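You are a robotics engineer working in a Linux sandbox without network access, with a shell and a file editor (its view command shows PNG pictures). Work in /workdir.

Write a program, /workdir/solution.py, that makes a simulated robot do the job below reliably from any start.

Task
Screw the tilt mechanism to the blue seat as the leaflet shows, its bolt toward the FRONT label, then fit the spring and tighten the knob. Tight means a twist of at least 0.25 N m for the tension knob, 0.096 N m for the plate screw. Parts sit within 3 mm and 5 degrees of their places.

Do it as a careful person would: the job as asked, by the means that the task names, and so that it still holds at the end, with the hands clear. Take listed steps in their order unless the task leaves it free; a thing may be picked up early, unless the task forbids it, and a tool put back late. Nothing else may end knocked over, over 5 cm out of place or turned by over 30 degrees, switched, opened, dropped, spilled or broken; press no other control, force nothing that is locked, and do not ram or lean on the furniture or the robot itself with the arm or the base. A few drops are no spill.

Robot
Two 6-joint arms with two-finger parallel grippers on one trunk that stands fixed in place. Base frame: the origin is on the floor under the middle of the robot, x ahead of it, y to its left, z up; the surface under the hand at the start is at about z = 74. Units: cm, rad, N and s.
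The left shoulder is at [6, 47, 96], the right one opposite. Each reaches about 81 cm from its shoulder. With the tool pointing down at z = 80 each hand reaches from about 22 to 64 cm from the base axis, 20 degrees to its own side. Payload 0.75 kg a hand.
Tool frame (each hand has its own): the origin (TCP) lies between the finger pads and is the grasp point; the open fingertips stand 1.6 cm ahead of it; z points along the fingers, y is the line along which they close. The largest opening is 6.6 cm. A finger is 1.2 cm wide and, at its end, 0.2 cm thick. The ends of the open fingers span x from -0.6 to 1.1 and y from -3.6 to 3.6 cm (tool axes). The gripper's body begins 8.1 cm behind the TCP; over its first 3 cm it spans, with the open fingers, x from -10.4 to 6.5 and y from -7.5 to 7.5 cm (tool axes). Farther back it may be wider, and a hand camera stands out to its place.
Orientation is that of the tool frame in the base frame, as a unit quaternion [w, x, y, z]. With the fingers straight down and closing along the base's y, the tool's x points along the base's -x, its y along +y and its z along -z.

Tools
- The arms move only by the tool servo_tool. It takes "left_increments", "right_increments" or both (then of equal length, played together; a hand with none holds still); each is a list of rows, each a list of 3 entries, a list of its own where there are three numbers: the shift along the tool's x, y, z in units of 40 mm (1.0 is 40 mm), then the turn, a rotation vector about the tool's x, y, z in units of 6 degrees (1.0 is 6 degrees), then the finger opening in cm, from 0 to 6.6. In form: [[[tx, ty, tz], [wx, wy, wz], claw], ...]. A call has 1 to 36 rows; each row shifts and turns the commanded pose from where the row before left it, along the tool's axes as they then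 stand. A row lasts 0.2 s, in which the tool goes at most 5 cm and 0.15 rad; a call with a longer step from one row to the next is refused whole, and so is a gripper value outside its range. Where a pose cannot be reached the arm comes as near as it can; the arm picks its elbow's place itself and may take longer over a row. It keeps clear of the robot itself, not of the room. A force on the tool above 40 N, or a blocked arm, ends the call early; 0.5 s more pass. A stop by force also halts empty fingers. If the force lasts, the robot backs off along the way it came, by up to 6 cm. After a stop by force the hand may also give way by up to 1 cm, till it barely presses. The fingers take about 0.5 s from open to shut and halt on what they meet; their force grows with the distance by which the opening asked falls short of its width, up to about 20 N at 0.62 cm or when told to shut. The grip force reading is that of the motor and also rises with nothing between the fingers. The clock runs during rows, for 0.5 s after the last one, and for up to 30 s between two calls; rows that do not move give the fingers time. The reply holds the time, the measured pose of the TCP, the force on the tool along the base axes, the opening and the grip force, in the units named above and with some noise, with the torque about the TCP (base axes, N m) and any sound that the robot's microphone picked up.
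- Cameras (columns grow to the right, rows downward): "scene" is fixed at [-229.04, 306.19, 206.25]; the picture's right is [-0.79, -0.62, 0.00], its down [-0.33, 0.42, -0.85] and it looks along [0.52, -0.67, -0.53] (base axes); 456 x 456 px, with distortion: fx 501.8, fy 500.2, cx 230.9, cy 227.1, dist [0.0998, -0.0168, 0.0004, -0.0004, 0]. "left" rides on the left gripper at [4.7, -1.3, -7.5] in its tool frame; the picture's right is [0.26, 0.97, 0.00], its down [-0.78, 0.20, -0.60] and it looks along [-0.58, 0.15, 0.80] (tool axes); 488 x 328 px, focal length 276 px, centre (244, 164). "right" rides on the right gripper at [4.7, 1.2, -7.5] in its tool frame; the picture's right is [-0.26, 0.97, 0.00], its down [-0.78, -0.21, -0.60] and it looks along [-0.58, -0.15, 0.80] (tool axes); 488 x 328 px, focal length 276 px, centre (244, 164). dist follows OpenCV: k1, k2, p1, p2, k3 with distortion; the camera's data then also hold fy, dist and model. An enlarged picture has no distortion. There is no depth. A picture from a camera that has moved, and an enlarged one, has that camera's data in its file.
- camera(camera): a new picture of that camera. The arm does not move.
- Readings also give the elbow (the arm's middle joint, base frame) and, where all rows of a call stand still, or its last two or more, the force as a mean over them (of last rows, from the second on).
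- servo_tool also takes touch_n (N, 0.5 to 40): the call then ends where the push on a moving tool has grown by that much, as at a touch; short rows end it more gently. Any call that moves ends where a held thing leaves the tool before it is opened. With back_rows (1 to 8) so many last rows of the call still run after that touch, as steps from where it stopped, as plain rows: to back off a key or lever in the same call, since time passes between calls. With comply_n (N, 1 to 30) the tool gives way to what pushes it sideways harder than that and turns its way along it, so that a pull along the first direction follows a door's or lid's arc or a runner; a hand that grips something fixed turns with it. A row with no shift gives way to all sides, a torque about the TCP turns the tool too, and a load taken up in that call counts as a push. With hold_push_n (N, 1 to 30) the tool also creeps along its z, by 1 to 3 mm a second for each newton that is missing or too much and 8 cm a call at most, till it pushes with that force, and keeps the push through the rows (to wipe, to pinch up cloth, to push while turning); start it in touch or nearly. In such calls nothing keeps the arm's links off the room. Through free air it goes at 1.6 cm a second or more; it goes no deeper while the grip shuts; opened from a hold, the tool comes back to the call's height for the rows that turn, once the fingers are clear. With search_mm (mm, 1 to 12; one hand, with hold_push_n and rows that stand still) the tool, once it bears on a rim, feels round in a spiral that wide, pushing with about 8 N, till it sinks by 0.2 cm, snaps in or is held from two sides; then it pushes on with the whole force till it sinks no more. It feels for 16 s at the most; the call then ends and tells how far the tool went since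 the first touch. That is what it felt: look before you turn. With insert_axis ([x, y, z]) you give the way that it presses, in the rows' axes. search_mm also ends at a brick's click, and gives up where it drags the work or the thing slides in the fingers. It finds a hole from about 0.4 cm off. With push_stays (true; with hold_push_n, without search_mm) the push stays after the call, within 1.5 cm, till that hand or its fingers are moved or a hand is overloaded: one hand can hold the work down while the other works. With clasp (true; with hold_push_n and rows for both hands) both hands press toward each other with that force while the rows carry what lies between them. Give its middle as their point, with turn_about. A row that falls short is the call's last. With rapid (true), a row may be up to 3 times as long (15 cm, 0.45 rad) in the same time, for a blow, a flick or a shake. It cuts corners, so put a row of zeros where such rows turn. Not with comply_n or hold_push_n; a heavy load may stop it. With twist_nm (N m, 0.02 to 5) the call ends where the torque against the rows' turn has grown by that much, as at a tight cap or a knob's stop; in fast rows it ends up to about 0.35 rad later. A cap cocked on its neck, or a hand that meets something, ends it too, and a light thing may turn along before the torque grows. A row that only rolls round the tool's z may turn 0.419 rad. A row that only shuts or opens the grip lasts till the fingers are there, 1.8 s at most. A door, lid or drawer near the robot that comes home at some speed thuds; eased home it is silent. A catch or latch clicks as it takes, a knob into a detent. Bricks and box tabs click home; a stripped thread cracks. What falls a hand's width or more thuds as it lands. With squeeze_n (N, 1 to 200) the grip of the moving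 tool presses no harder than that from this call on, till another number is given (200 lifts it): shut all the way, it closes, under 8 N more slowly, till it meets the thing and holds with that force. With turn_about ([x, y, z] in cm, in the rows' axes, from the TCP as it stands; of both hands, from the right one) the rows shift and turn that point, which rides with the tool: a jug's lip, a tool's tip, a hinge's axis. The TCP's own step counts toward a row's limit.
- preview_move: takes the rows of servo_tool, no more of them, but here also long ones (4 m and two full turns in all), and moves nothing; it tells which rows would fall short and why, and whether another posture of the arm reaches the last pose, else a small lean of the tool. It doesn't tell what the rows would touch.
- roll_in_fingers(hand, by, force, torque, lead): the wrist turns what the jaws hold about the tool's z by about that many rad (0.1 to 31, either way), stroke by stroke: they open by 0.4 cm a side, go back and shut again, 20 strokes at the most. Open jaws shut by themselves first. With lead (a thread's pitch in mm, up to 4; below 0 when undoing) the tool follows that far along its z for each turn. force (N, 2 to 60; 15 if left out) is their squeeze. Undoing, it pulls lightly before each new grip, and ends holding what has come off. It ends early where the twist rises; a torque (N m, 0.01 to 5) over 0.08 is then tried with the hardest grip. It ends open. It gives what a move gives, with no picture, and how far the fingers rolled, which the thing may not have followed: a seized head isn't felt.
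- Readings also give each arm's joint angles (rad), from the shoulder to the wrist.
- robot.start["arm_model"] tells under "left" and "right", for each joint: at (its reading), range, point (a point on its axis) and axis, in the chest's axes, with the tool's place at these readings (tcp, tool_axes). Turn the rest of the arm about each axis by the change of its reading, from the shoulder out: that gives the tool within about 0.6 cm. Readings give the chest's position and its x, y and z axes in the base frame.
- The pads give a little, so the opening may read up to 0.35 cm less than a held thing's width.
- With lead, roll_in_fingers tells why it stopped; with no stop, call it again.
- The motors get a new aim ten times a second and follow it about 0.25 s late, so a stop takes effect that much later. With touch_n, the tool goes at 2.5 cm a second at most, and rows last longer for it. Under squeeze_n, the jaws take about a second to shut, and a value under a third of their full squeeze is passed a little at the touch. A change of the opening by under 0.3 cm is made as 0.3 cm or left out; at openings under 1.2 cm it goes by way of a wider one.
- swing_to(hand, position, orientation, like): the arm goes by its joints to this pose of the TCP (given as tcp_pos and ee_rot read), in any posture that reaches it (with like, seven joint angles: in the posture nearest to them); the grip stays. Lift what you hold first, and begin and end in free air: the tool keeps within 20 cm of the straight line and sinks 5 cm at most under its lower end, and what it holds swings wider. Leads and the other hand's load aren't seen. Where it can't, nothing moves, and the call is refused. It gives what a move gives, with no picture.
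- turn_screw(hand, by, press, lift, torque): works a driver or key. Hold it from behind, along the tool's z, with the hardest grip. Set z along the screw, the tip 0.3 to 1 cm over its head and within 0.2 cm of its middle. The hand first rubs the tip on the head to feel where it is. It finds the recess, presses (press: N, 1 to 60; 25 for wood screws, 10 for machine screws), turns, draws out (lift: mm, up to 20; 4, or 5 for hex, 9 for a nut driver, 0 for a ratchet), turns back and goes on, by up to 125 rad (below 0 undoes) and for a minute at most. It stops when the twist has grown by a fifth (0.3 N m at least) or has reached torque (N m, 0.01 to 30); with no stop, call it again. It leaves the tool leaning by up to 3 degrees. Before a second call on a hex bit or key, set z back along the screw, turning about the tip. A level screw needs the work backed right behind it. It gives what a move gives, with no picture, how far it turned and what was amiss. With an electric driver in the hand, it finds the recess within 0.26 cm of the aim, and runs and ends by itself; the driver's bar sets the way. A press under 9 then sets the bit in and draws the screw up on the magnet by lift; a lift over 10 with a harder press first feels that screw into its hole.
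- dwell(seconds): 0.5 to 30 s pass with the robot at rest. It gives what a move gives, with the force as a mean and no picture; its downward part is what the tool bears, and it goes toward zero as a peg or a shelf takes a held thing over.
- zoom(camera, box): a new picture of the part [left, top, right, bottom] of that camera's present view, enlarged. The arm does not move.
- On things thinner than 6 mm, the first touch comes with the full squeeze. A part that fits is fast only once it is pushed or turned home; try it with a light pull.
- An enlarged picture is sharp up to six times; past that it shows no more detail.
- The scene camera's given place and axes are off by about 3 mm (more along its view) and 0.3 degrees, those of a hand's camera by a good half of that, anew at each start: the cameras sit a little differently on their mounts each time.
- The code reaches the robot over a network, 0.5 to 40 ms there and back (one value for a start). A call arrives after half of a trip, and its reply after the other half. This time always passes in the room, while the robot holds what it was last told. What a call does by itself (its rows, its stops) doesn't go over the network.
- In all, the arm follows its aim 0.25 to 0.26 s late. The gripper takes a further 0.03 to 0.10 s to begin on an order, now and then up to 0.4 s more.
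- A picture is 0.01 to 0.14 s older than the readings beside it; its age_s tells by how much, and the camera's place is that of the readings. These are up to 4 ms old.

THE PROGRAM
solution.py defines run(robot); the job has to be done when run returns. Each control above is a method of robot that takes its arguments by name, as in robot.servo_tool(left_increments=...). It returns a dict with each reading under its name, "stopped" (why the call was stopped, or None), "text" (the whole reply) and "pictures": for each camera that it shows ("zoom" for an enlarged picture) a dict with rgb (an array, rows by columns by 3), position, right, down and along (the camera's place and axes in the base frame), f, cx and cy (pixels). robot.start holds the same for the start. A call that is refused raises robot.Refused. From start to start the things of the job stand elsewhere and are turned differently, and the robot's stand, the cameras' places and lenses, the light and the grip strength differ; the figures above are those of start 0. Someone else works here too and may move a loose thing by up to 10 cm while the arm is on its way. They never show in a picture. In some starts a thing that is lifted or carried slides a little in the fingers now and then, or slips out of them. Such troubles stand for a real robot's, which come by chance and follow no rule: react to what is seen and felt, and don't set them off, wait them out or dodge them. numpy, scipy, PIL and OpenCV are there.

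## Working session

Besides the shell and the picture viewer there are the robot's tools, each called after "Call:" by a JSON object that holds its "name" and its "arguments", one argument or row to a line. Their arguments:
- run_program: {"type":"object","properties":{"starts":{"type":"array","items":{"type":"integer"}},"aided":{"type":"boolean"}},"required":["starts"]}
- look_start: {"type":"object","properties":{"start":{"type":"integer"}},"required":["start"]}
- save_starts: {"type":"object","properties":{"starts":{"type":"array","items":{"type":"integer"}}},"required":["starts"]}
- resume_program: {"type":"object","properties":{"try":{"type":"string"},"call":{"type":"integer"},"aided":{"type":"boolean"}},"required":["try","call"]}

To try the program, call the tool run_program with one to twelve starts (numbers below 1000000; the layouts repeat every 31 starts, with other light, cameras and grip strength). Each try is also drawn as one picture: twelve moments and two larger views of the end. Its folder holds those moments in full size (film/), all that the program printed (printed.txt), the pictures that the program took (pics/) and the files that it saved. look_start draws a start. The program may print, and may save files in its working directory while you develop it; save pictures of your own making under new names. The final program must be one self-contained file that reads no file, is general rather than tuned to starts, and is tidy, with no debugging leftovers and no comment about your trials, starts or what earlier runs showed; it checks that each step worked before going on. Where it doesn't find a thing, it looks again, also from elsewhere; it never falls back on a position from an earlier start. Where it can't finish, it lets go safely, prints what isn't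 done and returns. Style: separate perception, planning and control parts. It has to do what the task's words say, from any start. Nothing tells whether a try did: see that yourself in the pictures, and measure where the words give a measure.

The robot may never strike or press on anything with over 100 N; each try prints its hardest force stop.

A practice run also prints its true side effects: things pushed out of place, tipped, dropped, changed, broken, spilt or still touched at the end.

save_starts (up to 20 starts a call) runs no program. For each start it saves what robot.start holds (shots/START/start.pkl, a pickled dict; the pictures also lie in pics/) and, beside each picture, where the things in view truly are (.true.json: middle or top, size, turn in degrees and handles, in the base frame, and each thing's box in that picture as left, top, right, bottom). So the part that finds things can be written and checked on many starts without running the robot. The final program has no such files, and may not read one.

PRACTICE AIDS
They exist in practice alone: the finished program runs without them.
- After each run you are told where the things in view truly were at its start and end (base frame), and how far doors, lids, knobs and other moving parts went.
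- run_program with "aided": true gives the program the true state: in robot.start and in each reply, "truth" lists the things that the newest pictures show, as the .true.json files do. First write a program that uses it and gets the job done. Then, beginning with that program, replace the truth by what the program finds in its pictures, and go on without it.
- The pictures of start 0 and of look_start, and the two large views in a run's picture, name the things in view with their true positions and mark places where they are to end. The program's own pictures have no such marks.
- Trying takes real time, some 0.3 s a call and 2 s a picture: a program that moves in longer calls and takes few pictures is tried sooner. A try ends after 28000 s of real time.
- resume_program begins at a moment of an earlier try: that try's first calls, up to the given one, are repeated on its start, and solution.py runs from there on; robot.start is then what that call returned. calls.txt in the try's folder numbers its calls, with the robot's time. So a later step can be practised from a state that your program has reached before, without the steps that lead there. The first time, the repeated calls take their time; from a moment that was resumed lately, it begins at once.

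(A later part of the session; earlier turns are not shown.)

```bash
cd /workdir && cat src/50_control.py
```

```text
# ======================================================================================
# Control
# ======================================================================================

class Dropped(Failure):
    """What a hand held has left it."""


class Bumped(Failure):
    """A move was ended by something in its way."""


class Tight(Failure):
    """A turn was ended by the twist against it."""


class NoPath(Failure):
    """No free way leads to a posture."""


class Link:
    """The connection to the robot; keeps the newest readings."""

    def __init__(self, robot):
        self.robot = robot
        self.reading = robot.start
        self.at_rest = True
        self.clicks = 0

    def call(self, tool, **arguments):
        reply = getattr(self.robot, tool)(**arguments)
        self.clicks += "heard: click" in reply["text"]
        if "left_tcp_pos" in reply:
            self.reading = reply
            self.at_rest = tool == "dwell"
        return reply


class Hand:
    """Moves one arm, making up for the sag and the friction of its soft joints."""

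    OPEN = 6.6
    STIFFNESS = np.array([70.0, 270.0, 200.0, 55.0, 150.0, 30.0]) * 100   # N cm per rad
    SAG = np.array([0.0, 3.1, 2.5, 11.0, 7.0, 0.0]) / 1000                # rad per N m of the arm's weight
    FRICTION = np.array([2.8, 2.3, 2.0, 2.5, 3.3, 2.8]) / 1000            # rad by which a moving joint trails
    GRIND = np.array([0.0, 1.7, 1.8, 8.0, 1.5, 0.0]) / 1000               # more of that per N m that it bears

    def __init__(self, link, name, obstacles):
        self.link = link
        self.name = name
        self.arm = Arm(name, link.robot.start)
        self.body = Body(self.arm)
        self.planner = Planner(self.body, obstacles)
        self.opening = self.OPEN
        self.bias = np.zeros(6)
        self._joints = None, None
        self.lag = np.zeros(6)
        self.pivot = None
        self.command = self.origin = self.q

    # ---- readings

    @property
    def q(self):
        if self._joints[0] is not self.link.reading:
            self._joints = self.link.reading, self.arm.joints_of(self.link.reading)
        return self._joints[1]

    @property
    def pose(self):
        return self.arm.tool(self.q)

    @property
    def gap(self):
        return self.link.reading[self.name + "_finger_gap"]

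    def cover(self):
        """Centres and radii of spheres that cover the arm and its gripper."""
        centres, radii = self.body.spheres(self.q, load=False)
        return centres[0], radii

    def rest(self, seconds=0.5):
        """Stands still; gives the mean force on the tool."""
        reply = self._check(self.link.call("dwell", seconds=seconds))
        return np.array(reply.get(self.name + "_mean force", reply[self.name + "_force"]))

    # ---- single calls

    def _check(self, reply):
        if reply["stopped"]:
            self.command = self.q
            kind = Dropped if "left the tool" in reply["stopped"] else Tight if "torque grew" in reply["stopped"] else Bumped
            raise kind(f"{self.name} hand: {reply['stopped']}")
        return reply

    def aim(self, command, splits=3):
        """Sends the joints straight to a command."""
        pose = self.arm.chain(command)[0]
        try:
            reply = self.link.call("swing_to", hand=self.name, position=pose.p.tolist(),
                                   orientation=np.roll(Rotation.from_matrix(pose.R).as_quat(), 1).tolist(),
                                   like=np.insert(command, 2, 0.0).tolist())
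        except self.link.robot.Refused as refusal:
            if not splits:
                raise Failure(f"{self.name} hand: {refusal}")
            self.aim((self.command + command) / 2, splits - 1)
            return self.aim(command, splits - 1)
        self.command = np.array(command)
        return self._check(reply)

    def play(self, rows, **options):
        for i in range(0, len(rows), 36):
            reply = self._check(self.link.call("servo_tool", **{self.name + "_increments": rows[i:i + 36]}, **options))
        return reply

    def grip(self, opening, rows=3, **options):
        """Opens or shuts the fingers; gives the gap."""
        self.opening = opening
        self.play([[[0, 0, 0], [0, 0, 0], opening]] * rows, **options)
        self.body.opening = self.gap
        return self.gap

    def picture(self, around=None, span=None):
        """A picture of this hand's camera; with a point and a span (cm), enlarged to show that much round it."""
        if not self.link.at_rest:
            self.rest()
        view = View(self.arm, self.q, self.gap)
        zoom = 1.0 if around is None else min(6.0, SIZE[1] * view.grain(around) / span)
        if zoom < 1.2:
            reply = self.link.call("camera", camera=self.name)
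        else:
            corner = np.clip(view.project(around) - SIZE / zoom / 2, 0, SIZE - SIZE / zoom)
            reply = self.link.call("zoom", camera=self.name, box=[*corner.tolist(), *(corner + SIZE / zoom).tolist()])
        return View(self.arm, self.q, self.gap, next(iter(reply["pictures"].values())), self.planner.other.cover())

    # ---- moves

    def offset(self, q, sense, point=(0.0, 0.0, 0.0), push=(0.0, 0.0, 0.0)):
        """By how much to overshoot a posture when the joints move in a sense and a point of the tool pushes."""
        own = self.arm.weight(q)
        extra = (self.arm.jacobian(q)[2] * self.body.weight + self.arm.jacobian(q, point)[:3].T @ push)
        friction = self.FRICTION + self.GRIND * np.abs(own - extra / 100)
        return self.bias - self.SAG * own + extra / self.STIFFNESS + sense * friction

    def move(self, q):
        """A straight joint move."""
        self.origin = self.q
        self.aim(q + self.offset(q, np.clip((q - self.q) / 0.003, -1, 1)))

    def lead(self, commands, **options):
        """Sends the joints smoothly through close-set commands, the first being the present one."""
        poses, rows = [self.arm.chain(q)[0] for q in commands], []
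        for i, (a, b) in enumerate(zip(poses, poses[1:])):
            ease = 2 if i in (0, len(poses) - 2) else 1
            parts = ease * math.ceil(max(norm(b.p - a.p) / 3, norm(log_rot(a.R.T @ b.R)) / 0.12, 0.1))
            for k in range(parts):
                step = a.toward(b, k / parts).inverse() @ a.toward(b, (k + 1) / parts)
                rows.append([(step.p / 4).tolist(), (log_rot(step.R) / deg(6)).tolist(), self.opening])
        self.command = commands[-1]
        self.play(rows, **options)

    def follow(self, path, **options):
        """Goes smoothly through close-set postures, the first being the present one."""
        self.lead([self.command] + [b + self.offset(b, np.clip((b - a) / 0.002, -1, 1)) for a, b in zip(path, path[1:])],
                  **options)

    def travel(self, goal, ignore=()):
        """Goes to a posture by a planned path; a hand that holds something heavy keeps its tilt."""
        steady = self.body.weight > 5
        path = self.planner.route(self.q, goal, steady, ignore)
        if path is None:
            raise NoPath(f"no free path for the {self.name} hand")
        self.bias *= 0.5
        for a, b in zip(path, path[1:]):
            if steady:
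                self.follow(self.planner.leg(a, b, steady))
            else:
                parts = math.ceil(max(self.planner.distance(a, b) / 45, np.abs(b - a).max() / 1.6, 0.1))
                for q in np.linspace(a, b, parts + 1)[1:]:
                    self.move(q)

    def visit(self, goal):
        """Tries to travel to a posture that is not essential; after a bump the arm goes back. Tells if it got there."""
        try:
            self.travel(goal)
        except NoPath:
            return False
        except Bumped:
            self.move(self.origin)
            return False
        return True

    def posture(self, pose, swivel=False):
        """The posture for a pose close by. An overloaded shoulder stays if the held thing may turn about a pivot instead."""
        if self.pivot is not None and self.body.overloaded(self.q)[0] and pose.p[2] > self.pose.p[2] - 2:
            return self.arm.without_shoulder(self.q, pose, self.pivot, swivel)
        q = self.arm.solve(pose, self.q, 0.0)
        if q is None or np.abs(q - self.q).max() > 1.0:
            raise Failure(f"the {self.name} hand cannot reach {pose.p.round(1)} from where it is")
        return q

    def rate(self, goal, way):
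        """How the joints turn for each cm that the tool comes along a way up to a pose."""
        return (self.posture(goal) - self.posture(goal.shifted(-0.1 * way))) / 0.1

    def slide(self, goal, step=1.5):
        """Goes to a pose along a straight line."""
        path = self.planner.line(self.q, goal, step)
        if path is None:
            raise Failure(f"the {self.name} hand cannot reach {goal.p.round(1)} in a straight line")
        self.follow(path)

    def approach(self, goal, point=(0.0, 0.0, 0.0), way=-UP, within=0.04, tries=8):
        """Comes up to a pose along a way, again and again, until a point of the tool lands true."""
        rate = self.rate(goal, way)
        sense = np.where(rate < 0, -1.0, 1.0)
        for attempt in range(tries):
            q = self.posture(goal)
            back = q - sense * np.clip(np.abs(rate), 0.012, 0.1)
            self.aim(back + self.offset(back, -sense))
            self.aim(q + self.offset(q, sense))
            self.bias += (q - self.q) / (attempt + 1.2)
            miss = self.pose(point) - goal(point)
            aside = norm(miss - way * (miss @ way))
            if aside < within * (1 + 0.1 * attempt) and abs(miss @ way) < 0.15:
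                break
        self.lag = self.command - q
        return aside

    def advance(self, goal, point=(0.0, 0.0, 0.0), press=0.0):
        """Goes on after an approach, with the joints trailing as they did there. A point of the tool may press down (N)."""
        q = self.posture(goal)
        self.aim(q + self.lag - press * self.arm.jacobian(q, point)[2] / self.STIFFNESS)
        return (self.pose(point) - goal(point))[2]

    def step(self, goal, way=-UP):
        """A short move along a way."""
        q = self.posture(goal)
        self.aim(q + self.offset(q, np.clip(self.rate(goal, way) / 0.002, -1, 1)))

    def rise(self, *heights):
        """Goes straight up to these heights over where it is, step by step."""
        begin = self.pose
        for height in heights:
            self.step(begin.shifted(height * UP), UP)

    def shove(self, point, way, distance, room=2.0):
        """Pushes what a point of the tool meets within room by a distance, then backs off. Gives how far that went.

        The arm is a soft spring: it is wound up in steps no longer than what is left to go, so nothing overshoots.
        """
        begin, J = self.pose, self.arm.jacobian(self.q, point)
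        give = way @ J[:3] @ (J[:3].T @ way / self.STIFFNESS)
        sense = np.clip(np.linalg.solve(J, np.r_[way, 0, 0, 0]) / 0.002, -1, 1)
        wound = gone = moved = 0.0
        touch = None
        while moved < distance - 0.03 and wound / give < 15 and (touch is not None or gone < room):
            step = float(np.clip(0.7 * (distance - moved), 0.07, 0.6)) if wound / give > 2 else min(0.25, 2 * give)
            q = self.posture(begin.shifted((gone + step) * way))
            self.aim(q + self.offset(q, sense, point, wound / give * way))
            went = (self.pose(point) - begin(point)) @ way - gone
            gone, wound = gone + went, wound + step - went
            touch = None if wound < max(0.7 * give, 0.14) else gone if touch is None else touch
            moved = 0.0 if touch is None or wound / give < 2 else gone - touch - 0.04
            print('      shove F %.1f step %.2f went %.3f moved %.2f' % (wound / give, step, went, moved), (self.pose(point) - begin(point) - gone * way).round(2))
        self.step(begin.shifted(gone * way), -way)
        self.step(begin.shifted((gone - 0.8) * way), -way)
        return moved

    def relax(self):
        """Stops pushing on whatever the hand touches."""
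        self.aim(self.q + self.offset(self.q, np.zeros(6)))

    def hold(self, spheres, frame, weight=0.0, pivots=False):
        """Notes that the hand now holds a thing that lies at a frame, and if it may turn about that frame's vertical."""
        self.pivot = self.pose.inverse()(frame.p) if pivots else None
        spheres = np.array(spheres, float)
        self.body.load = np.c_[(self.pose.inverse() @ frame)(spheres[:, :3]), spheres[:, 3]]
        self.body.weight = weight

    def release(self, opening):
        self.body.load, self.body.weight, self.pivot = np.zeros((0, 4)), 0.0, None
        self.grip(opening)
```

```bash
cd /workdir && cat src/40_planning.py
```

```text
# ======================================================================================
# Planning
# ======================================================================================

class Box:
    """An obstacle: the span from low to high in some frame."""

    def __init__(self, low, high, frame=Pose()):
        self.centre = frame(np.add(low, high) / 2)
        self.R = frame.R
        self.half = np.subtract(high, low) / 2

    def distance(self, points):
        d = np.abs((points - self.centre) @ self.R) - self.half
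        return np.linalg.norm(np.maximum(d, 0), axis=-1) + np.minimum(d.max(-1), 0)

    def blocks(self, eye, points):
        """Which lines of sight from the eye to the points pass through the box."""
        a = (eye - self.centre) @ self.R
        d = (np.atleast_2d(points) - eye) @ self.R + 1e-9
        t0, t1 = (-self.half - a) / d, (self.half - a) / d
        return np.maximum(np.minimum(t0, t1).max(-1), 0) < np.minimum(np.maximum(t0, t1).min(-1), 0.97)


class Body:
    """Spheres (x, y, z, radius) that cover an arm, its gripper and what that holds."""

    FINGERTIP = [(0.0, 0.1, 1.0, 0.7), (0.1, 0.3, -0.5, 1.1)]
    FINGER = [(0.2, 0.7, -2.5, 1.7), (-1.3, 1.2, -5.0, 1.7), (1.9, 1.2, -5.0, 1.7)]
    PALM = ([(x, y, -8.4, 1.8) for x in (-1.1, 1.1) for y in (-6.3, -3.2, 0.0, 3.2, 6.3)]
            + [(-1.2, 0, -11.5, 3.7), (-6.0, 0, -12.0, 2.9), (-9.3, 0, -11.4, 3.2), (-1.0, 0, -15.5, 3.5)])
    ALONG = np.linspace(0.0, 1.0, 8)[:, None]

    def __init__(self, arm):
        self.arm = arm
        self.opening = 6.6
        self.load = np.zeros((0, 4))
        self.weight = 0.0

    def overloaded(self, postures):
        """For each posture, whether the load on the shoulder is such that it can only hold or sink."""
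        elbow, wrist, R = self.arm.links(postures)
        out = np.linalg.norm((wrist - self.arm.shoulder)[:, :2], axis=1, keepdims=True)
        out = (wrist - self.arm.shoulder) * [1, 1, 0] / out
        elbow, wrist, tool = ((v * out).sum(1) for v in (elbow - self.arm.shoulder, wrist - self.arm.shoulder, R[:, :, 2]))
        return 8.2 * elbow + 10.1 * wrist + 66 * tool + 1.12 * self.weight * (wrist + self.arm.hand * tool) > 1025

    def hand_spheres(self, tips, load):
        fingers = [(x, side * (y + self.opening / 2), z, r) for side in (-1, 1)
                   for x, y, z, r in self.FINGER + (self.FINGERTIP if tips else [])]
        camera = [(3.3, 1.2 * self.arm.side, -8.6, 1.0), (5.3, 1.2 * self.arm.side, -8.0, 1.4)]
        return np.vstack([fingers, self.PALM, camera] + ([self.load] if tips and load else []))

    def spheres(self, postures, tips=True, load=True):
        """Centres (posture, sphere, xyz) and radii: eight on the forearm, eight on the upper arm, then the hand."""
        elbow, wrist, R = self.arm.links(postures)
        hand = self.hand_spheres(tips, load)
        centres = np.concatenate([
            wrist[:, None] + self.ALONG * (elbow - wrist)[:, None],
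            elbow[:, None] + 0.7 * self.ALONG * (self.arm.shoulder - elbow)[:, None],
            wrist[:, None] + (hand[:, :3] + [0, 0, self.arm.hand]) @ R.transpose(0, 2, 1)], axis=1)
        return centres, np.r_[[3.4] * 8, [4.5] * 8, hand[:, 3]]


class Planner:
    """Finds postures and paths for one arm among the obstacles and the other arm."""

    MARGIN = 2.0
    LEVER = np.array([50.0, 55.0, 45.0, 16.0, 24.0, 13.0])
    STYLES = [(0, 0), (15, 0), (15, 180), (27, 0), (27, 180), (38, 0), (46, 0), (52, 0), (56, 0)]
    AZIMUTHS = (0, 10, -10, 25, -25, 45, -45, 70, -70, 100, -100, 135, -135, 180)
    TRUNK = Box([-30, -60, 0], [12, 60, 99]), Box([-30, -18, 0], [12, 18, 190])

    def __init__(self, body, obstacles):
        """obstacles maps names to lists of boxes."""
        self.body = body
        self.arm = body.arm
        self.obstacles = obstacles
        self.other = None
        self.random = np.random.default_rng(0)

    def clearance(self, postures, ignore=(), tips=True):
        """For each posture, the least distance to anything that it should not touch."""
        centres, radii = self.body.spheres(postures, tips)
        hand, sizes = centres[:, 16:], radii[16:]
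        gaps = [box.distance(centres) - radii for name, boxes in self.obstacles.items()
                if name not in ignore for box in boxes]
        gaps += [box.distance(hand) - sizes for box in self.TRUNK]
        gaps.append(self.gaps(hand, sizes, centres[:, 3:16], radii[3:16]) + 1.5)
        if "other arm" not in ignore:
            gaps.append(self.gaps(centres, radii, *self.other.body.spheres(self.other.q)) - 0.5)
        return np.min([gap.min(1) for gap in gaps], axis=0)

    @staticmethod
    def gaps(a, ra, b, rb):
        square = (a * a).sum(-1)[..., None] + (b * b).sum(-1)[:, None] - 2 * a @ b.transpose(0, 2, 1)
        return (np.sqrt(np.maximum(square, 0)) - rb).min(-1) - ra

    def strain(self, q):
        """How awkward a posture is: stretched, near a joint's end, or with the wrist nearly straight."""
        room = np.minimum(q - Arm.LOW, Arm.HIGH - q)
        return (np.sum(np.maximum(0.3 - room, 0)) * 6 + max(0.35 - abs(q[4]), 0) * 8
                + max(0.65 - q[2], 0) * 5 + max(q[2] - 2.3, 0) * 2)

    def distance(self, a, b):
        return np.linalg.norm((a - b) * self.LEVER, axis=-1)

    def line(self, start, goal, step=2.0):
        """Postures along a straight line from a posture to a pose; None if a part is out of reach."""
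        begin = self.arm.tool(start)
        count = max(1, math.ceil(max(norm(goal.p - begin.p), 20 * norm(log_rot(goal.R @ begin.R.T))) / step))
        path = [start]
        for i in range(1, count + 1):
            q = self.arm.solve(begin.toward(goal, i / count), path[-1], 0.02)
            if q is None or np.abs(q - path[-1]).max() > 0.7:
                return None
            path.append(q)
        return path

    def vantages(self, target, distance, slant, count, ignore=(), margin=3.0):
        """Random free postures whose camera looks at a target from a range of distances and of angles to the vertical."""
        found = []
        for _ in range(60 * count):
            turns = self.random.uniform([-math.pi, slant[0], -math.pi], [math.pi, slant[1], math.pi])
            R = leaning(*turns)
            sight = R @ unit(np.r_[self.random.normal(size=2) * [0.1, 0.15] + [0, -0.1], 1.0])
            camera = Pose(target - sight * self.random.uniform(*distance), R)
            found += [q for q in self.arm.postures(camera @ self.arm.mount.inverse(), 0.1) if abs(q[4]) > 0.15]
            if len(found) >= 3 * count:
                break
        found = np.array(found).reshape(-1, 6)
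        return list(found[self.clearance(found, ignore) > margin]) if len(found) else []

    def in_sight(self, q, points, ignore=(), border=12):
        """Which points the camera would show at a posture, with nothing in the way."""
        view = View(self.arm, q, self.body.opening, spheres=self.other.cover())
        seen, eye = view.shows(points, border, 0.5), view.pose.p
        for name, boxes in self.obstacles.items():
            for box in boxes if name not in ignore else ():
                seen &= ~box.blocks(eye, points)
        return seen

    def in_order(self, start, postures):
        """The postures, each time going on to the nearest."""
        left, ordered = list(postures), [start]
        while left:
            ordered.append(left.pop(int(self.distance(np.array(left), ordered[-1]).argmin())))
        return ordered[1:]

    def leg(self, a, b, steady):
        """Close-set postures from a to b: a straight joint move, or one that keeps the hand's tilt."""
        count = 2 + int(self.distance(a, b) / 2.0)
        return self.arm.between(a, b, count + 1) if steady else np.linspace(a, b, count)

    def route(self, start, goal, steady=False, ignore=(), rounds=500):
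        """The corners of a free path between two postures, or None."""
        ends = np.array([start, goal])
        at_ends = self.clearance(ends, ignore)

        def free(a, b, sense=1):
            """How far one gets from a toward b (with sense -1: in coming from there); None if nowhere."""
            steps = self.leg(a, b, steady)
            if steps is None:
                return None
            near_ends = (at_ends - 0.3 + 0.12 * self.distance(steps[:, None], ends)).min(1)
            good = self.clearance(steps, ignore) >= np.minimum(self.MARGIN, near_ends)
            good[1:] &= (sense * np.diff(steps[:, 1]) > -0.001) | ~self.body.overloaded(steps[1:])
            return b if good.all() else steps[good.argmin() - 2] if good.argmin() > 3 else None

        if steady and start[4] * goal[4] < 0:
            return None
        path = [start, goal] if free(start, goal) is goal else self._grow(start, goal, free, steady, rounds)
        return path and self._shorten(path, free, steady)

    def _sample(self, anchor, steady):
        """A random posture round another one, likelier above it and nearer to the robot."""
        if not steady and self.body.overloaded(anchor)[0] and self.random.random() < 0.7:
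            return np.clip(anchor + self.random.normal(size=6) * [0.1, 0, 0.25, 0.7, 0.7, 0.7], Arm.LOW + 0.05, Arm.HIGH - 0.05)
        pose = self.arm.tool(anchor)
        while True:
            wide = self.random.random()
            turn = rot_z(self.random.normal() * 1.5 * wide)
            if not steady:
                turn = turn @ exp_rot(self.random.normal(size=3) * 0.6 * wide)
            shift = (self.random.normal(size=3) * [16, 22, 9] + [-4, 0, 10]) * wide + 2 * UP
            found = [q for q in self.arm.postures(Pose(pose.p + shift, turn @ pose.R))
                     if not steady or q[4] * anchor[4] > 0]
            if found:
                return found[self.random.integers(len(found))]

    def _grow(self, start, goal, free, steady, rounds):
        """Grows a tree from each end until they meet."""
        trees = [[(start, None)], [(goal, None)]]

        def reach(tree, target):
            index = int(self.distance(np.array([q for q, _ in tree]), target).argmin())
            reached = free(tree[index][0], target, 1 if tree is trees[0] else -1)
            if reached is not None:
                tree.append((reached, index))
            return reached

        for turn in range(rounds):
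            one, other = trees[turn % 2], trees[1 - turn % 2]
            anchors = trees[self.random.integers(2)]
            reached = reach(one, self._sample(anchors[int(len(anchors) * self.random.random() ** 2)][0], steady))
            if reached is not None and reach(other, reached) is reached:
                halves = []
                for tree in trees:
                    halves.append([tree[-1]])
                    while halves[-1][-1][1] is not None:
                        halves[-1].append(tree[halves[-1][-1][1]])
                return [q for q, _ in halves[0][::-1] + halves[1][1:]]
        return None

    def _shorten(self, path, free, steady):
        def without_detours(path):
            kept = [0]
            while kept[-1] < len(path) - 1:
                kept.append(next(j for j in range(len(path) - 1, kept[-1], -1)
                                 if j == kept[-1] + 1 or free(path[kept[-1]], path[j]) is path[j]))
            return [path[i] for i in kept]

        path = without_detours(path)
        for _ in range(14 * (len(path) - 2)):
            i = self.random.integers(1, len(path) - 1)
            side = self.leg(path[i], path[i + self.random.choice([-1, 1])], steady)
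            across = self.leg(path[i - 1], path[i + 1], steady)
            if across is not None:
                side = self.leg(path[i], across[self.random.integers(len(across))], steady)
            moved = None if side is None else side[len(side) // 3]
            if moved is not None and free(path[i - 1], moved) is moved and free(moved, path[i + 1]) is path[i + 1]:
                path[i] = moved
        return without_detours(path)

    def grips(self, pose_for, opening, back, ignore=(), head_on=False):
        """For each lean and roll that reaches the pose for that orientation: the cost, the pose and the posture before it.

        The hand comes from back cm above, or, head on, from that far back along its fingers.
        """
        found, kept, self.body.opening = {}, self.body.opening, opening
        bearing = self.arm.bearing(pose_for(DOWN).p)
        for (lean, roll), azimuth in itertools.product(self.STYLES, self.AZIMUTHS):
            pose = pose_for(leaning(bearing + deg(azimuth), deg(lean), deg(roll)))
            for strain, q, before in self.stands(pose, pose.R[:, 2] if head_on else -UP, back, (*ignore, "other arm"))[:1]:
                cost = strain + (lean / 45) ** 2 + 0.1 * np.abs(q[3:]).sum()
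                if cost < found.get((lean, roll), (math.inf,))[0]:
                    found[lean, roll] = cost, pose, before
        self.body.opening = kept
        return found

    @staticmethod
    def pair(takes, puts):
        """Of grips for taking and for putting, the cheapest two of one style, each as (pose, posture before); or None."""
        style = min(takes.keys() & puts.keys(), key=lambda style: takes[style][0] + puts[style][0], default=None)
        return style and (takes[style][1:], puts[style][1:])

    def stroke(self, point, ignore=()):
        """Postures 5 degrees apart for the longest clockwise turn of the tool about the vertical through a point."""
        best, bearing = (0.0, []), self.arm.bearing(point)
        for lean in (0, 20, 30, 40, 48, 55, 62):
            run = []
            for azimuth in range(160, -161, -5):
                found = [q for q in self.arm.postures(Pose(point, leaning(bearing + deg(azimuth), deg(lean))), 0.08)
                         if q[4] > 0.15 and q[2] > 0.5 and self.clearance([q], ignore)[0] > 1.2]
                run = run + found if run and found and np.abs(found[0] - run[-1]).max() < 0.5 else found
                best = max(best, (len(run) * (1 - lean / 250), run), key=lambda option: option[0])
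        return best[1]

    def stands(self, pose, way, back, ignore=(), margin=0.5):
        """The postures for a pose that the hand can come up to along a way: (strain, posture, posture back cm before)."""
        found = []
        for q in self.arm.postures(pose, 0.04):
            path = self.line(q, pose.shifted(-back * np.asarray(way))) if q[2] > 0.42 and abs(q[4]) > 0.12 else None
            if path is not None and path[-1][2] > 0.3 and self.clearance(path, ignore, tips=False).min() > margin:
                found.append((max(self.strain(path[0]), self.strain(path[-1])), q, path[-1]))
        return sorted(found, key=lambda stand: stand[0])
```

```bash
cd /workdir && cat src/25_parts.py src/30_perception.py
```

```text
# ---- the things: their sizes, and the edges by which they are known

TABLE = 74.0


def grid(xs, ys, z=0.0):
    return np.array([[(x, y, z) for x in xs] for y in ys])


class Seat:
    """Frame: the middle of the inserts, on the upturned underside; x toward the FRONT label."""

    TOP = TABLE + 5.8
    HOLES = np.array([[10.5, 7.5, 0], [-10.5, 7.5, 0], [-10.5, -7.5, 0], [10.5, -7.5, 0]])
    NUT = [Outline.circle([0, 0, 0], 0.92), Outline.circle([0, 0, 0], 0.29, -1, count=24),
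           Outline.circle([0, 0, 0], 0.92, shade=warmth, count=24)]
    LABEL = grid(np.linspace(12.8, 15.2, 7), np.linspace(-3.5, 3.5, 15))


def mirrored(quarter):
    """A polygon from its corners in the first quadrant."""
    half = np.vstack([quarter, np.array(quarter)[::-1] * [-1, 1]])
    return np.vstack([half, -half])


class Mechanism:
    """Frame: the middle of the holes, on the plate's underside; x toward the bolt."""

    NAME, STEP, PERIOD, SCORE, SHARE = "tilt mechanism", 0.3, 2 * math.pi, 0.35, 0.35
    PLATE, HOLE = 0.28, 0.367
    BOLT = np.array([5.5, 0.0, 9.76])
    BOLT_END = [Outline.circle([0, 0, 0], 0.3, count=70, glossy=True), Outline.circle([0, 0, -0.2], 0.4, glossy=True)]
    RIM = Outline.polygon(mirrored([(11.52, 0.5), (11.65, 3.3), (12.0, 6.0), (12.0, 8.3), (11.5, 8.9), (9.3, 8.9),
                                    (8.7, 8.2), (8.05, 6.85), (6.8, 5.6), (4.6, 4.8), (0.5, 4.64)]),
                          PLATE, -1, 0.6, depth=-PLATE)
    MARKS = [Outline.rectangle((-10.0, -2.3), (-8.0, 2.3), PLATE), Outline.circle([-2.2, 0, 5.08], 1.9, count=32),
             Outline.circle([-2.2, 0, 5.08], 1.5, -1, count=32)]
    EDGES = [RIM] + MARKS
    BOXES = [((-12, -9, 0), (12, 9, 0.3)), ((-4.7, -2.8, 0), (8.2, 2.8, 4.0)), ((-4.1, -1.9, 0), (-0.3, 1.9, 5.1)),
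             ((5.0, -0.5, 0), (6.0, 0.5, 9.8)), ((-5.5, 0, 0), (0.5, 19.7, 3.2))]
    SPHERES = ([(x, y, 0.6, 0.6) for x in (-11.4, 11.4) for y in (-8.3, -3, 3, 8.3)]
               + [(x, 0, 2.5, 2.8) for x in (-3, 2, 6)] + [(5.5, 0, 9, 0.8), (-2.5, 11, 2.3, 1), (-2.5, 17.5, 2.3, 2.2)])
    WEIGHT, WIDTH = 11.0, 5.57
    GRIPS = [Pose([0.3, 0, z], leaning(0, deg(lean))) for z, lean in ((2.3, 0), (2.3, 12), (2.6, 25), (3.0, 38))]
    # Places on the housing's walls that a fingertip can push, and the way of the push.
    PUSHES = np.array([[(x, -2.8, 3.0), (0, 1, 0)] for x in (-3.9, 0.8, 3.0, 7.4)]
                      + [[(x, 2.8, 3.0), (0, -1, 0)] for x in (1.5, 7.4)]
                      + [[(x, y, 3.0), (way, 0, 0)] for x, way in ((-4.7, 1), (8.2, -1)) for y in (-1.9, 0, 1.9)]
                      + [[(x, 2.8 * side, 3.0), unit((way, -side, 0))] for x, way in ((-4.7, 1), (8.2, -1)) for side in (-1, 1)])
    MIDDLE_OF_WEIGHT, GYRATION = np.array([0.8, 0.6, 0.0]), 8.0


class ScrewBlock:
    NAME, STEP, PERIOD, SCORE, SHARE = "screw block", 0.25, math.pi, 0.25, 0.4
    EDGES = [Outline.rectangle((-7.5, -2.2), (7.5, 2.2), 2.0, shade=redness, depth=2.0)]
    HEADS = np.array([[x, 0, 3.15] for x in (-5.25, -1.75, 1.75, 5.25)])
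    BOXES = [((-7.5, -2.2, 0), (7.5, 2.2, 2.0)), ((-5.8, -0.5, 0), (5.8, 0.5, 3.15))]


class Screw:
    """Frame: the middle of the head's top."""

    TIP = np.array([0.0, 0.0, -2.0])
    WIDTH = 1.0
    STANDING = Seat.TOP + 1.3
    ON_PLATE = [Outline.circle([0, 0, 0], 0.41, count=70), Outline.circle([0, 0, -0.13], 0.525, count=70, glossy=True)]
    ON_WOOD = [Outline.circle([0, 0, -0.13], 0.525, -1, count=90, shade=redness)]
    SPHERES = [(0, 0, -0.3, 0.55), (0, 0, -1.6, 0.4)]

    @staticmethod
    def pinch(head, R):
        """The tool's pose that holds the head by the lower corner of the fingertips."""
        return Pose(head - 0.25 * UP - R @ [-0.33 * R[2, 0], 0.0, 1.3], R)


class Spring:
    NAME, STEP, PERIOD, SCORE, SHARE = "spring", 0.12, 0, 0.4, 0.3
    HEIGHT = 4.0
    EDGES = [Outline.circle([0, 0, 3.8], 1.05, -1), Outline.circle([0, 0, 3.8], 1.43, -1, shade=warmth, depth=-3.6)]
    BOXES = [((-1.5, -1.5, 0), (1.5, 1.5, HEIGHT))]
    SPHERES = [(0, 0, 1, 1.8), (0, 0, 3, 1.8)]
    GRIP, OPENING, WIDTHS, SEATED = 2.7, 5.0, (2.6, 3.15), Seat.TOP + 4.05


class Knob:
    NAME, STEP, PERIOD, SCORE, SHARE = "tension knob", 0.15, 0, 0.55, 0.5
    HEIGHT = 4.8
    EDGES = [Outline.circle([0, 0, HEIGHT], 2.08), Outline.circle([0, 0, HEIGHT], 0.42, -1, count=24)]
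    BOXES = [((-2.6, -2.6, 0), (2.6, 2.6, HEIGHT))]
    SPHERES = [(0, 0, 2.4, 3.3)]
    GRIP, OPENING, WIDTHS, SEATED = 3.4, 6.6, (4.3, 5.5), Seat.TOP + 6.25
    PITCH, TRAVEL = 0.125, 0.75


class ToolBlock:
    """Frame: x toward the electric driver's hole."""

    NAME, STEP, PERIOD, SCORE, SHARE = "tool block", 0.3, math.pi, 0.2, 0.3
    EDGES = [Outline.rectangle((-9.5, -3.5), (9.5, 3.5), 7.0, shade=redness, depth=7.0, spacing=0.4)]
    HOLE = np.array([4.2, 0.0, 0.6])
    MOUTH = [Outline.circle([0, 0, 0], 0.6, -1, count=80)]
    BOXES = [((-9.5, -3.5, 0), (9.5, 3.5, 7.0)), ((-6.0, -1.8, 0), (-2.4, 1.8, 19.7))]


class Driver:
    """Frame: the tip of the bit."""

    NAME, STEP, PERIOD, SCORE, SHARE = "electric screwdriver", 0.08, math.pi / 2, 0.3, 0.35
    LENGTH = 22.0
    EDGES = [Outline.polygon(mirrored([(0.5, 0.08), (0.08, 0.08), (0.08, 0.5)]), LENGTH, -1, 0.08, shade=warmth),
             Outline.rectangle((-2.05, -2.05), (2.05, 2.05), LENGTH - 0.2, shade=warmth, depth=10.5)]
    BOXES = [((-2.1, -2.6, 8.6), (2.1, 2.1, LENGTH)), ((-0.4, -0.4, 0), (0.4, 0.4, 9))]
    SPHERES = [(0, 0, z, 2.6) for z in (12.5, 16, 19.8)] + [(0, 0, 10, 2.2)] + [(0, 0, z, 0.5) for z in (0.5, 2, 3.5, 5, 6.5)]
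    WEIGHT, WIDTH = 3.5, 4.16

    @staticmethod
    def grip(height, face):
        """A grip from the side with the camera on top, from where it sees the bit."""
        return Pose(height * UP, leaning(face * math.pi / 2, deg(76), math.pi))

    @staticmethod
    def body(eye):
        """The sides and the lower edge of the yellow body as they show from an eye before one of its faces."""
        front = np.round(unit(eye * [1, 1, 0]))
        side = np.cross(UP, front)
        a, b = (1.45 * (front + k * side) + 11.85 * UP for k in (-1, 1))
        return [Outline.flank(start, end, 0.65, eye, toward, shade=yellowness)
                for start, end, toward in ((a, a + 9 * UP, -side), (b, b + 9 * UP, side), (a, b, front))]

    @staticmethod
    def bit(eye):
        """The end of the bit and the side of it that the way bar leaves free, as they show from such an eye."""
        front = np.round(unit(eye * [1, 1, 0]))
        side = unit(eye * [1, 1, 0] - front * (eye @ front))
        end = Outline.circle([0, 0, 0.95], 0.3, count=70)
        return [end.part(end.outward @ unit(2 * front + side) > -0.1),
                Outline.flank(0.95 * UP, 2 * UP, 0.3, eye, side, 0.1), Outline.flank(2.2 * UP, 5 * UP, 0.33, eye, side)]


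# ---- finding the things

def locate(views, kind, centre, half, yaw=None, needed=0.6):
    """Looks for an upright thing of a kind within half of a centre, and near a yaw if that is given."""
    if kind.PERIOD == 0:
        yaws = [0.0]
    else:
        turn = 1.5 * kind.STEP / max(np.linalg.norm(o.points[:, :2], axis=1).max() for o in kind.EDGES)
        yaws = np.arange(0, kind.PERIOD, turn) if yaw is None else yaw + np.arange(-3, 4) * turn
    fits = [fit_outlines(views, kind.EDGES, pose, 2 * kind.STEP, "xyt" if kind.PERIOD else "xy", needed)
            for score, pose in search(views, kind.EDGES, centre, half, kind.STEP, yaws, 2, needed) if score > kind.SCORE]
    pose, share = max(fits, key=lambda fit: fit[1], default=(None, 0.0))
    return pose if share > kind.SHARE else None


def stands_at(view, kind, pose):
    """Whether a picture from any side shows a round thing at a place."""
    score = search([view], kind.EDGES, pose.p, 0.4, kind.STEP, needed=0.25)[0][0]
    print('      stands %.2f' % score)
    return score > 0.6 * kind.SCORE


def find_hole(view, centre, half):
    """The middle of a hole in the plate, on the seat's level; None if none shows."""
    top, foot = (Outline.circle([0, 0, z], Mechanism.HOLE, count=90, glossy=True) for z in (Mechanism.PLATE, 0.0))
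    far_side = foot.outward @ (view.pose.p - centre) < -0.3 * norm((view.pose.p - centre)[:2])
    score, pose = search([view], [top, foot.part(far_side)], centre, half, 0.015)[0]
    return pose.p if score > 0.36 else None


def find_head(view, centre, half, on_wood):
    """The middle of an upright screw's head, on the level of centre; None if none shows."""
    score, pose = search([view], Screw.ON_WOOD if on_wood else Screw.ON_PLATE, centre, half, 0.02)[0]
    print('      head %.2f' % score, pose.p - centre)
    return pose.p if score > (0.7 if on_wood else 0.45) else None


def find_bolt(view, centre, half):
    """The middle of the bolt's end; None if it does not show."""
    score, pose = search([view], Mechanism.BOLT_END, centre, half, 0.02)[0]
    print('      bolt %.2f' % score, pose.p - centre)
    return pose.p if score > 0.45 else None


def find_mouth(view, centre, half):
    """The middle of the driver's empty hole in the tool block; None if it does not show."""
    score, pose = search([view], ToolBlock.MOUTH, centre, half, 0.03)[0]
    print('      mouth %.2f' % score, pose.p - centre)
    return pose.p if score > 0.6 else None


def find_held_driver(view, pose):
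    """The pose of the driver in the camera's own hand, by its body; None if it is not there."""
    view.gap += 4   # the fingers pass behind the outline
    for reach in (1.2, 0.4, 0.1):
        pose, share = fit_outlines([view], Driver.body(pose.inverse()(view.pose.p)), pose, reach, "xyzabt", 0.3)
    print('      body %.2f' % share)
    return pose if share > 0.3 else None


def find_bit(view, pose):
    """The held driver's pose, sharpened by an enlarged picture of its bit."""
    eye = view.pose.p
    parts = [part.at(pose, eye) for part in Driver.bit(pose.inverse()(eye))]
    sights = np.vstack([part.points for part in parts]) - eye
    level = (eye - pose.p + sights * (pose.p[2] - eye[2]) / sights[:, 2:]) * [1, 1, 0]
    outline = Outline(level, np.vstack([part.outward for part in parts]), faint, glossy=True)
    score, found = search([view], [outline], pose.p, 0.25, 0.015)[0]
    print('      bit %.2f' % score, pose.inverse()(found.p))
    return Pose(found.p, pose.R) if score > 0.45 else pose


def find_nuts(view, centre, half):
    """The seat's threaded inserts that show in a view, as points on the seat's level."""
    found = []
    for score, pose in search([view], Seat.NUT, centre, half, 0.1, count=6):
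        if score > 0.55 and view.shows(Outline.circle(pose.p, 1.0).points, 3, 0.3).all():
            pose, share = fit_outlines([view], Seat.NUT[:2], pose, 0.25)
            if share > 0.55:
                found.append(pose.p)
    return np.array(found).reshape(-1, 3)


def fit_level(model, found):
    """The level pose that brings model points nearest to found points."""
    a, b = model - model.mean(0), found - found.mean(0)
    R = rot_z(math.atan2((a[:, 0] * b[:, 1] - a[:, 1] * b[:, 0]).sum(), (a[:, :2] * b[:, :2]).sum()))
    return Pose(found.mean(0) - R @ model.mean(0), R)


def seat_from_nuts(found):
    """The seat's pose but for a half turn, from three or four inserts; None if they form no such pattern."""
    for count in (4, 3):
        for chosen in itertools.permutations(found, count):
            for model in (Seat.HOLES[:count], Seat.HOLES[-count:]):
                pose = fit_level(model, np.array(chosen))
                if np.linalg.norm(pose(model) - chosen, axis=1).max() < 1.6:
                    return pose
    return None


def label_side(views, seat):
    """+1 if the yellow FRONT label lies toward the pose's x, -1 if it lies opposite, 0 if that is unclear."""
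    shares = []
    for side in (1, -1):
        spots = seat(Seat.LABEL * [side, 1, 1])
        values = np.concatenate([warmth(view.sample(spots))[view.shows(spots, 2, 0.3)] for view in views])
        shares.append((values > 0.7).mean() if len(values) > 30 else None)
    front, back = shares
    if front is None or back is None or abs(front - back) < 0.3:
        return 0
    return 1 if front > back else -1


class Calibration:
    """Fits both arms' errors and the seat's place to sightings of the seat's inserts."""

    def __init__(self, arms):
        self.arms = arms
        self.sightings = []

    def add(self, view, seat, found):
        """Notes the found inserts that lie near their expected places; gives their number."""
        gaps = np.linalg.norm(seat(Seat.HOLES)[:, None] - found, axis=2)
        pairs = [(k, row.argmin()) for k, row in enumerate(gaps) if len(row) and row.min() < 5]
        if pairs:
            holes, picks = np.array(pairs).T
            self.sightings.append((view, holes, view.project(found[picks])))
        return len(pairs)

    def solve(self, seat):
        """Gives the seat's pose and each view's miss in pixels."""
        size = len(Arm.SPREAD)

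        def misses(values):
            for i, arm in enumerate(self.arms):
                arm.calibrate(values[3 + i * size:3 + (i + 1) * size] * Arm.SPREAD)
            holes = seat.nudged(np.array([values[0], values[1], 0, 0, 0, values[2] / 20]))(Seat.HOLES)
            return [view.project(holes[which]) - pixels for view, which, pixels in self.sightings]

        def residuals(values):
            return np.concatenate([miss.ravel() / 0.25 for miss in misses(values)] + [values[:3] / 10, values[3:] / 1.5])

        begin = np.concatenate([np.zeros(3)] + [arm.values / Arm.SPREAD for arm in self.arms])
        values = least_squares(residuals, begin, loss="soft_l1", f_scale=3, max_nfev=30, ftol=1e-5).x
        errors = np.array([np.abs(miss).max() for miss in misses(values)])
        return seat.nudged(np.array([values[0], values[1], 0, 0, 0, values[2] / 20])), errors

    @staticmethod
    def telling(arm, postures, points, count):
        """Of many postures, the few whose pictures of the points tell most about the arm's errors."""
        values, slopes = arm.values, []
        views = [View(arm, q, 6.6) for q in postures]
        shown = [points[view.shows(points, 20, 0.8)] for view in views]
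        for change in np.vstack([np.zeros(len(values)), np.diag(0.1 * Arm.SPREAD)]):
            arm.calibrate(values + change)
            slopes.append([view.project(part).ravel() for view, part in zip(views, shown)])
        arm.calibrate(values)
        gains = [np.array(pixels[1:]) - pixels[0] for pixels in zip(*slopes)]
        gains = [J @ J.T / (0.1 * 0.25) ** 2 for J in gains]
        known, chosen = np.eye(len(values)), []
        for _ in range(min(count, len(gains))):
            chosen.append(max((i for i in range(len(gains)) if i not in chosen),
                              key=lambda i: np.linalg.slogdet(known + gains[i])[1]))
            known = known + gains[chosen[-1]]
        return [postures[i] for i in chosen]
```

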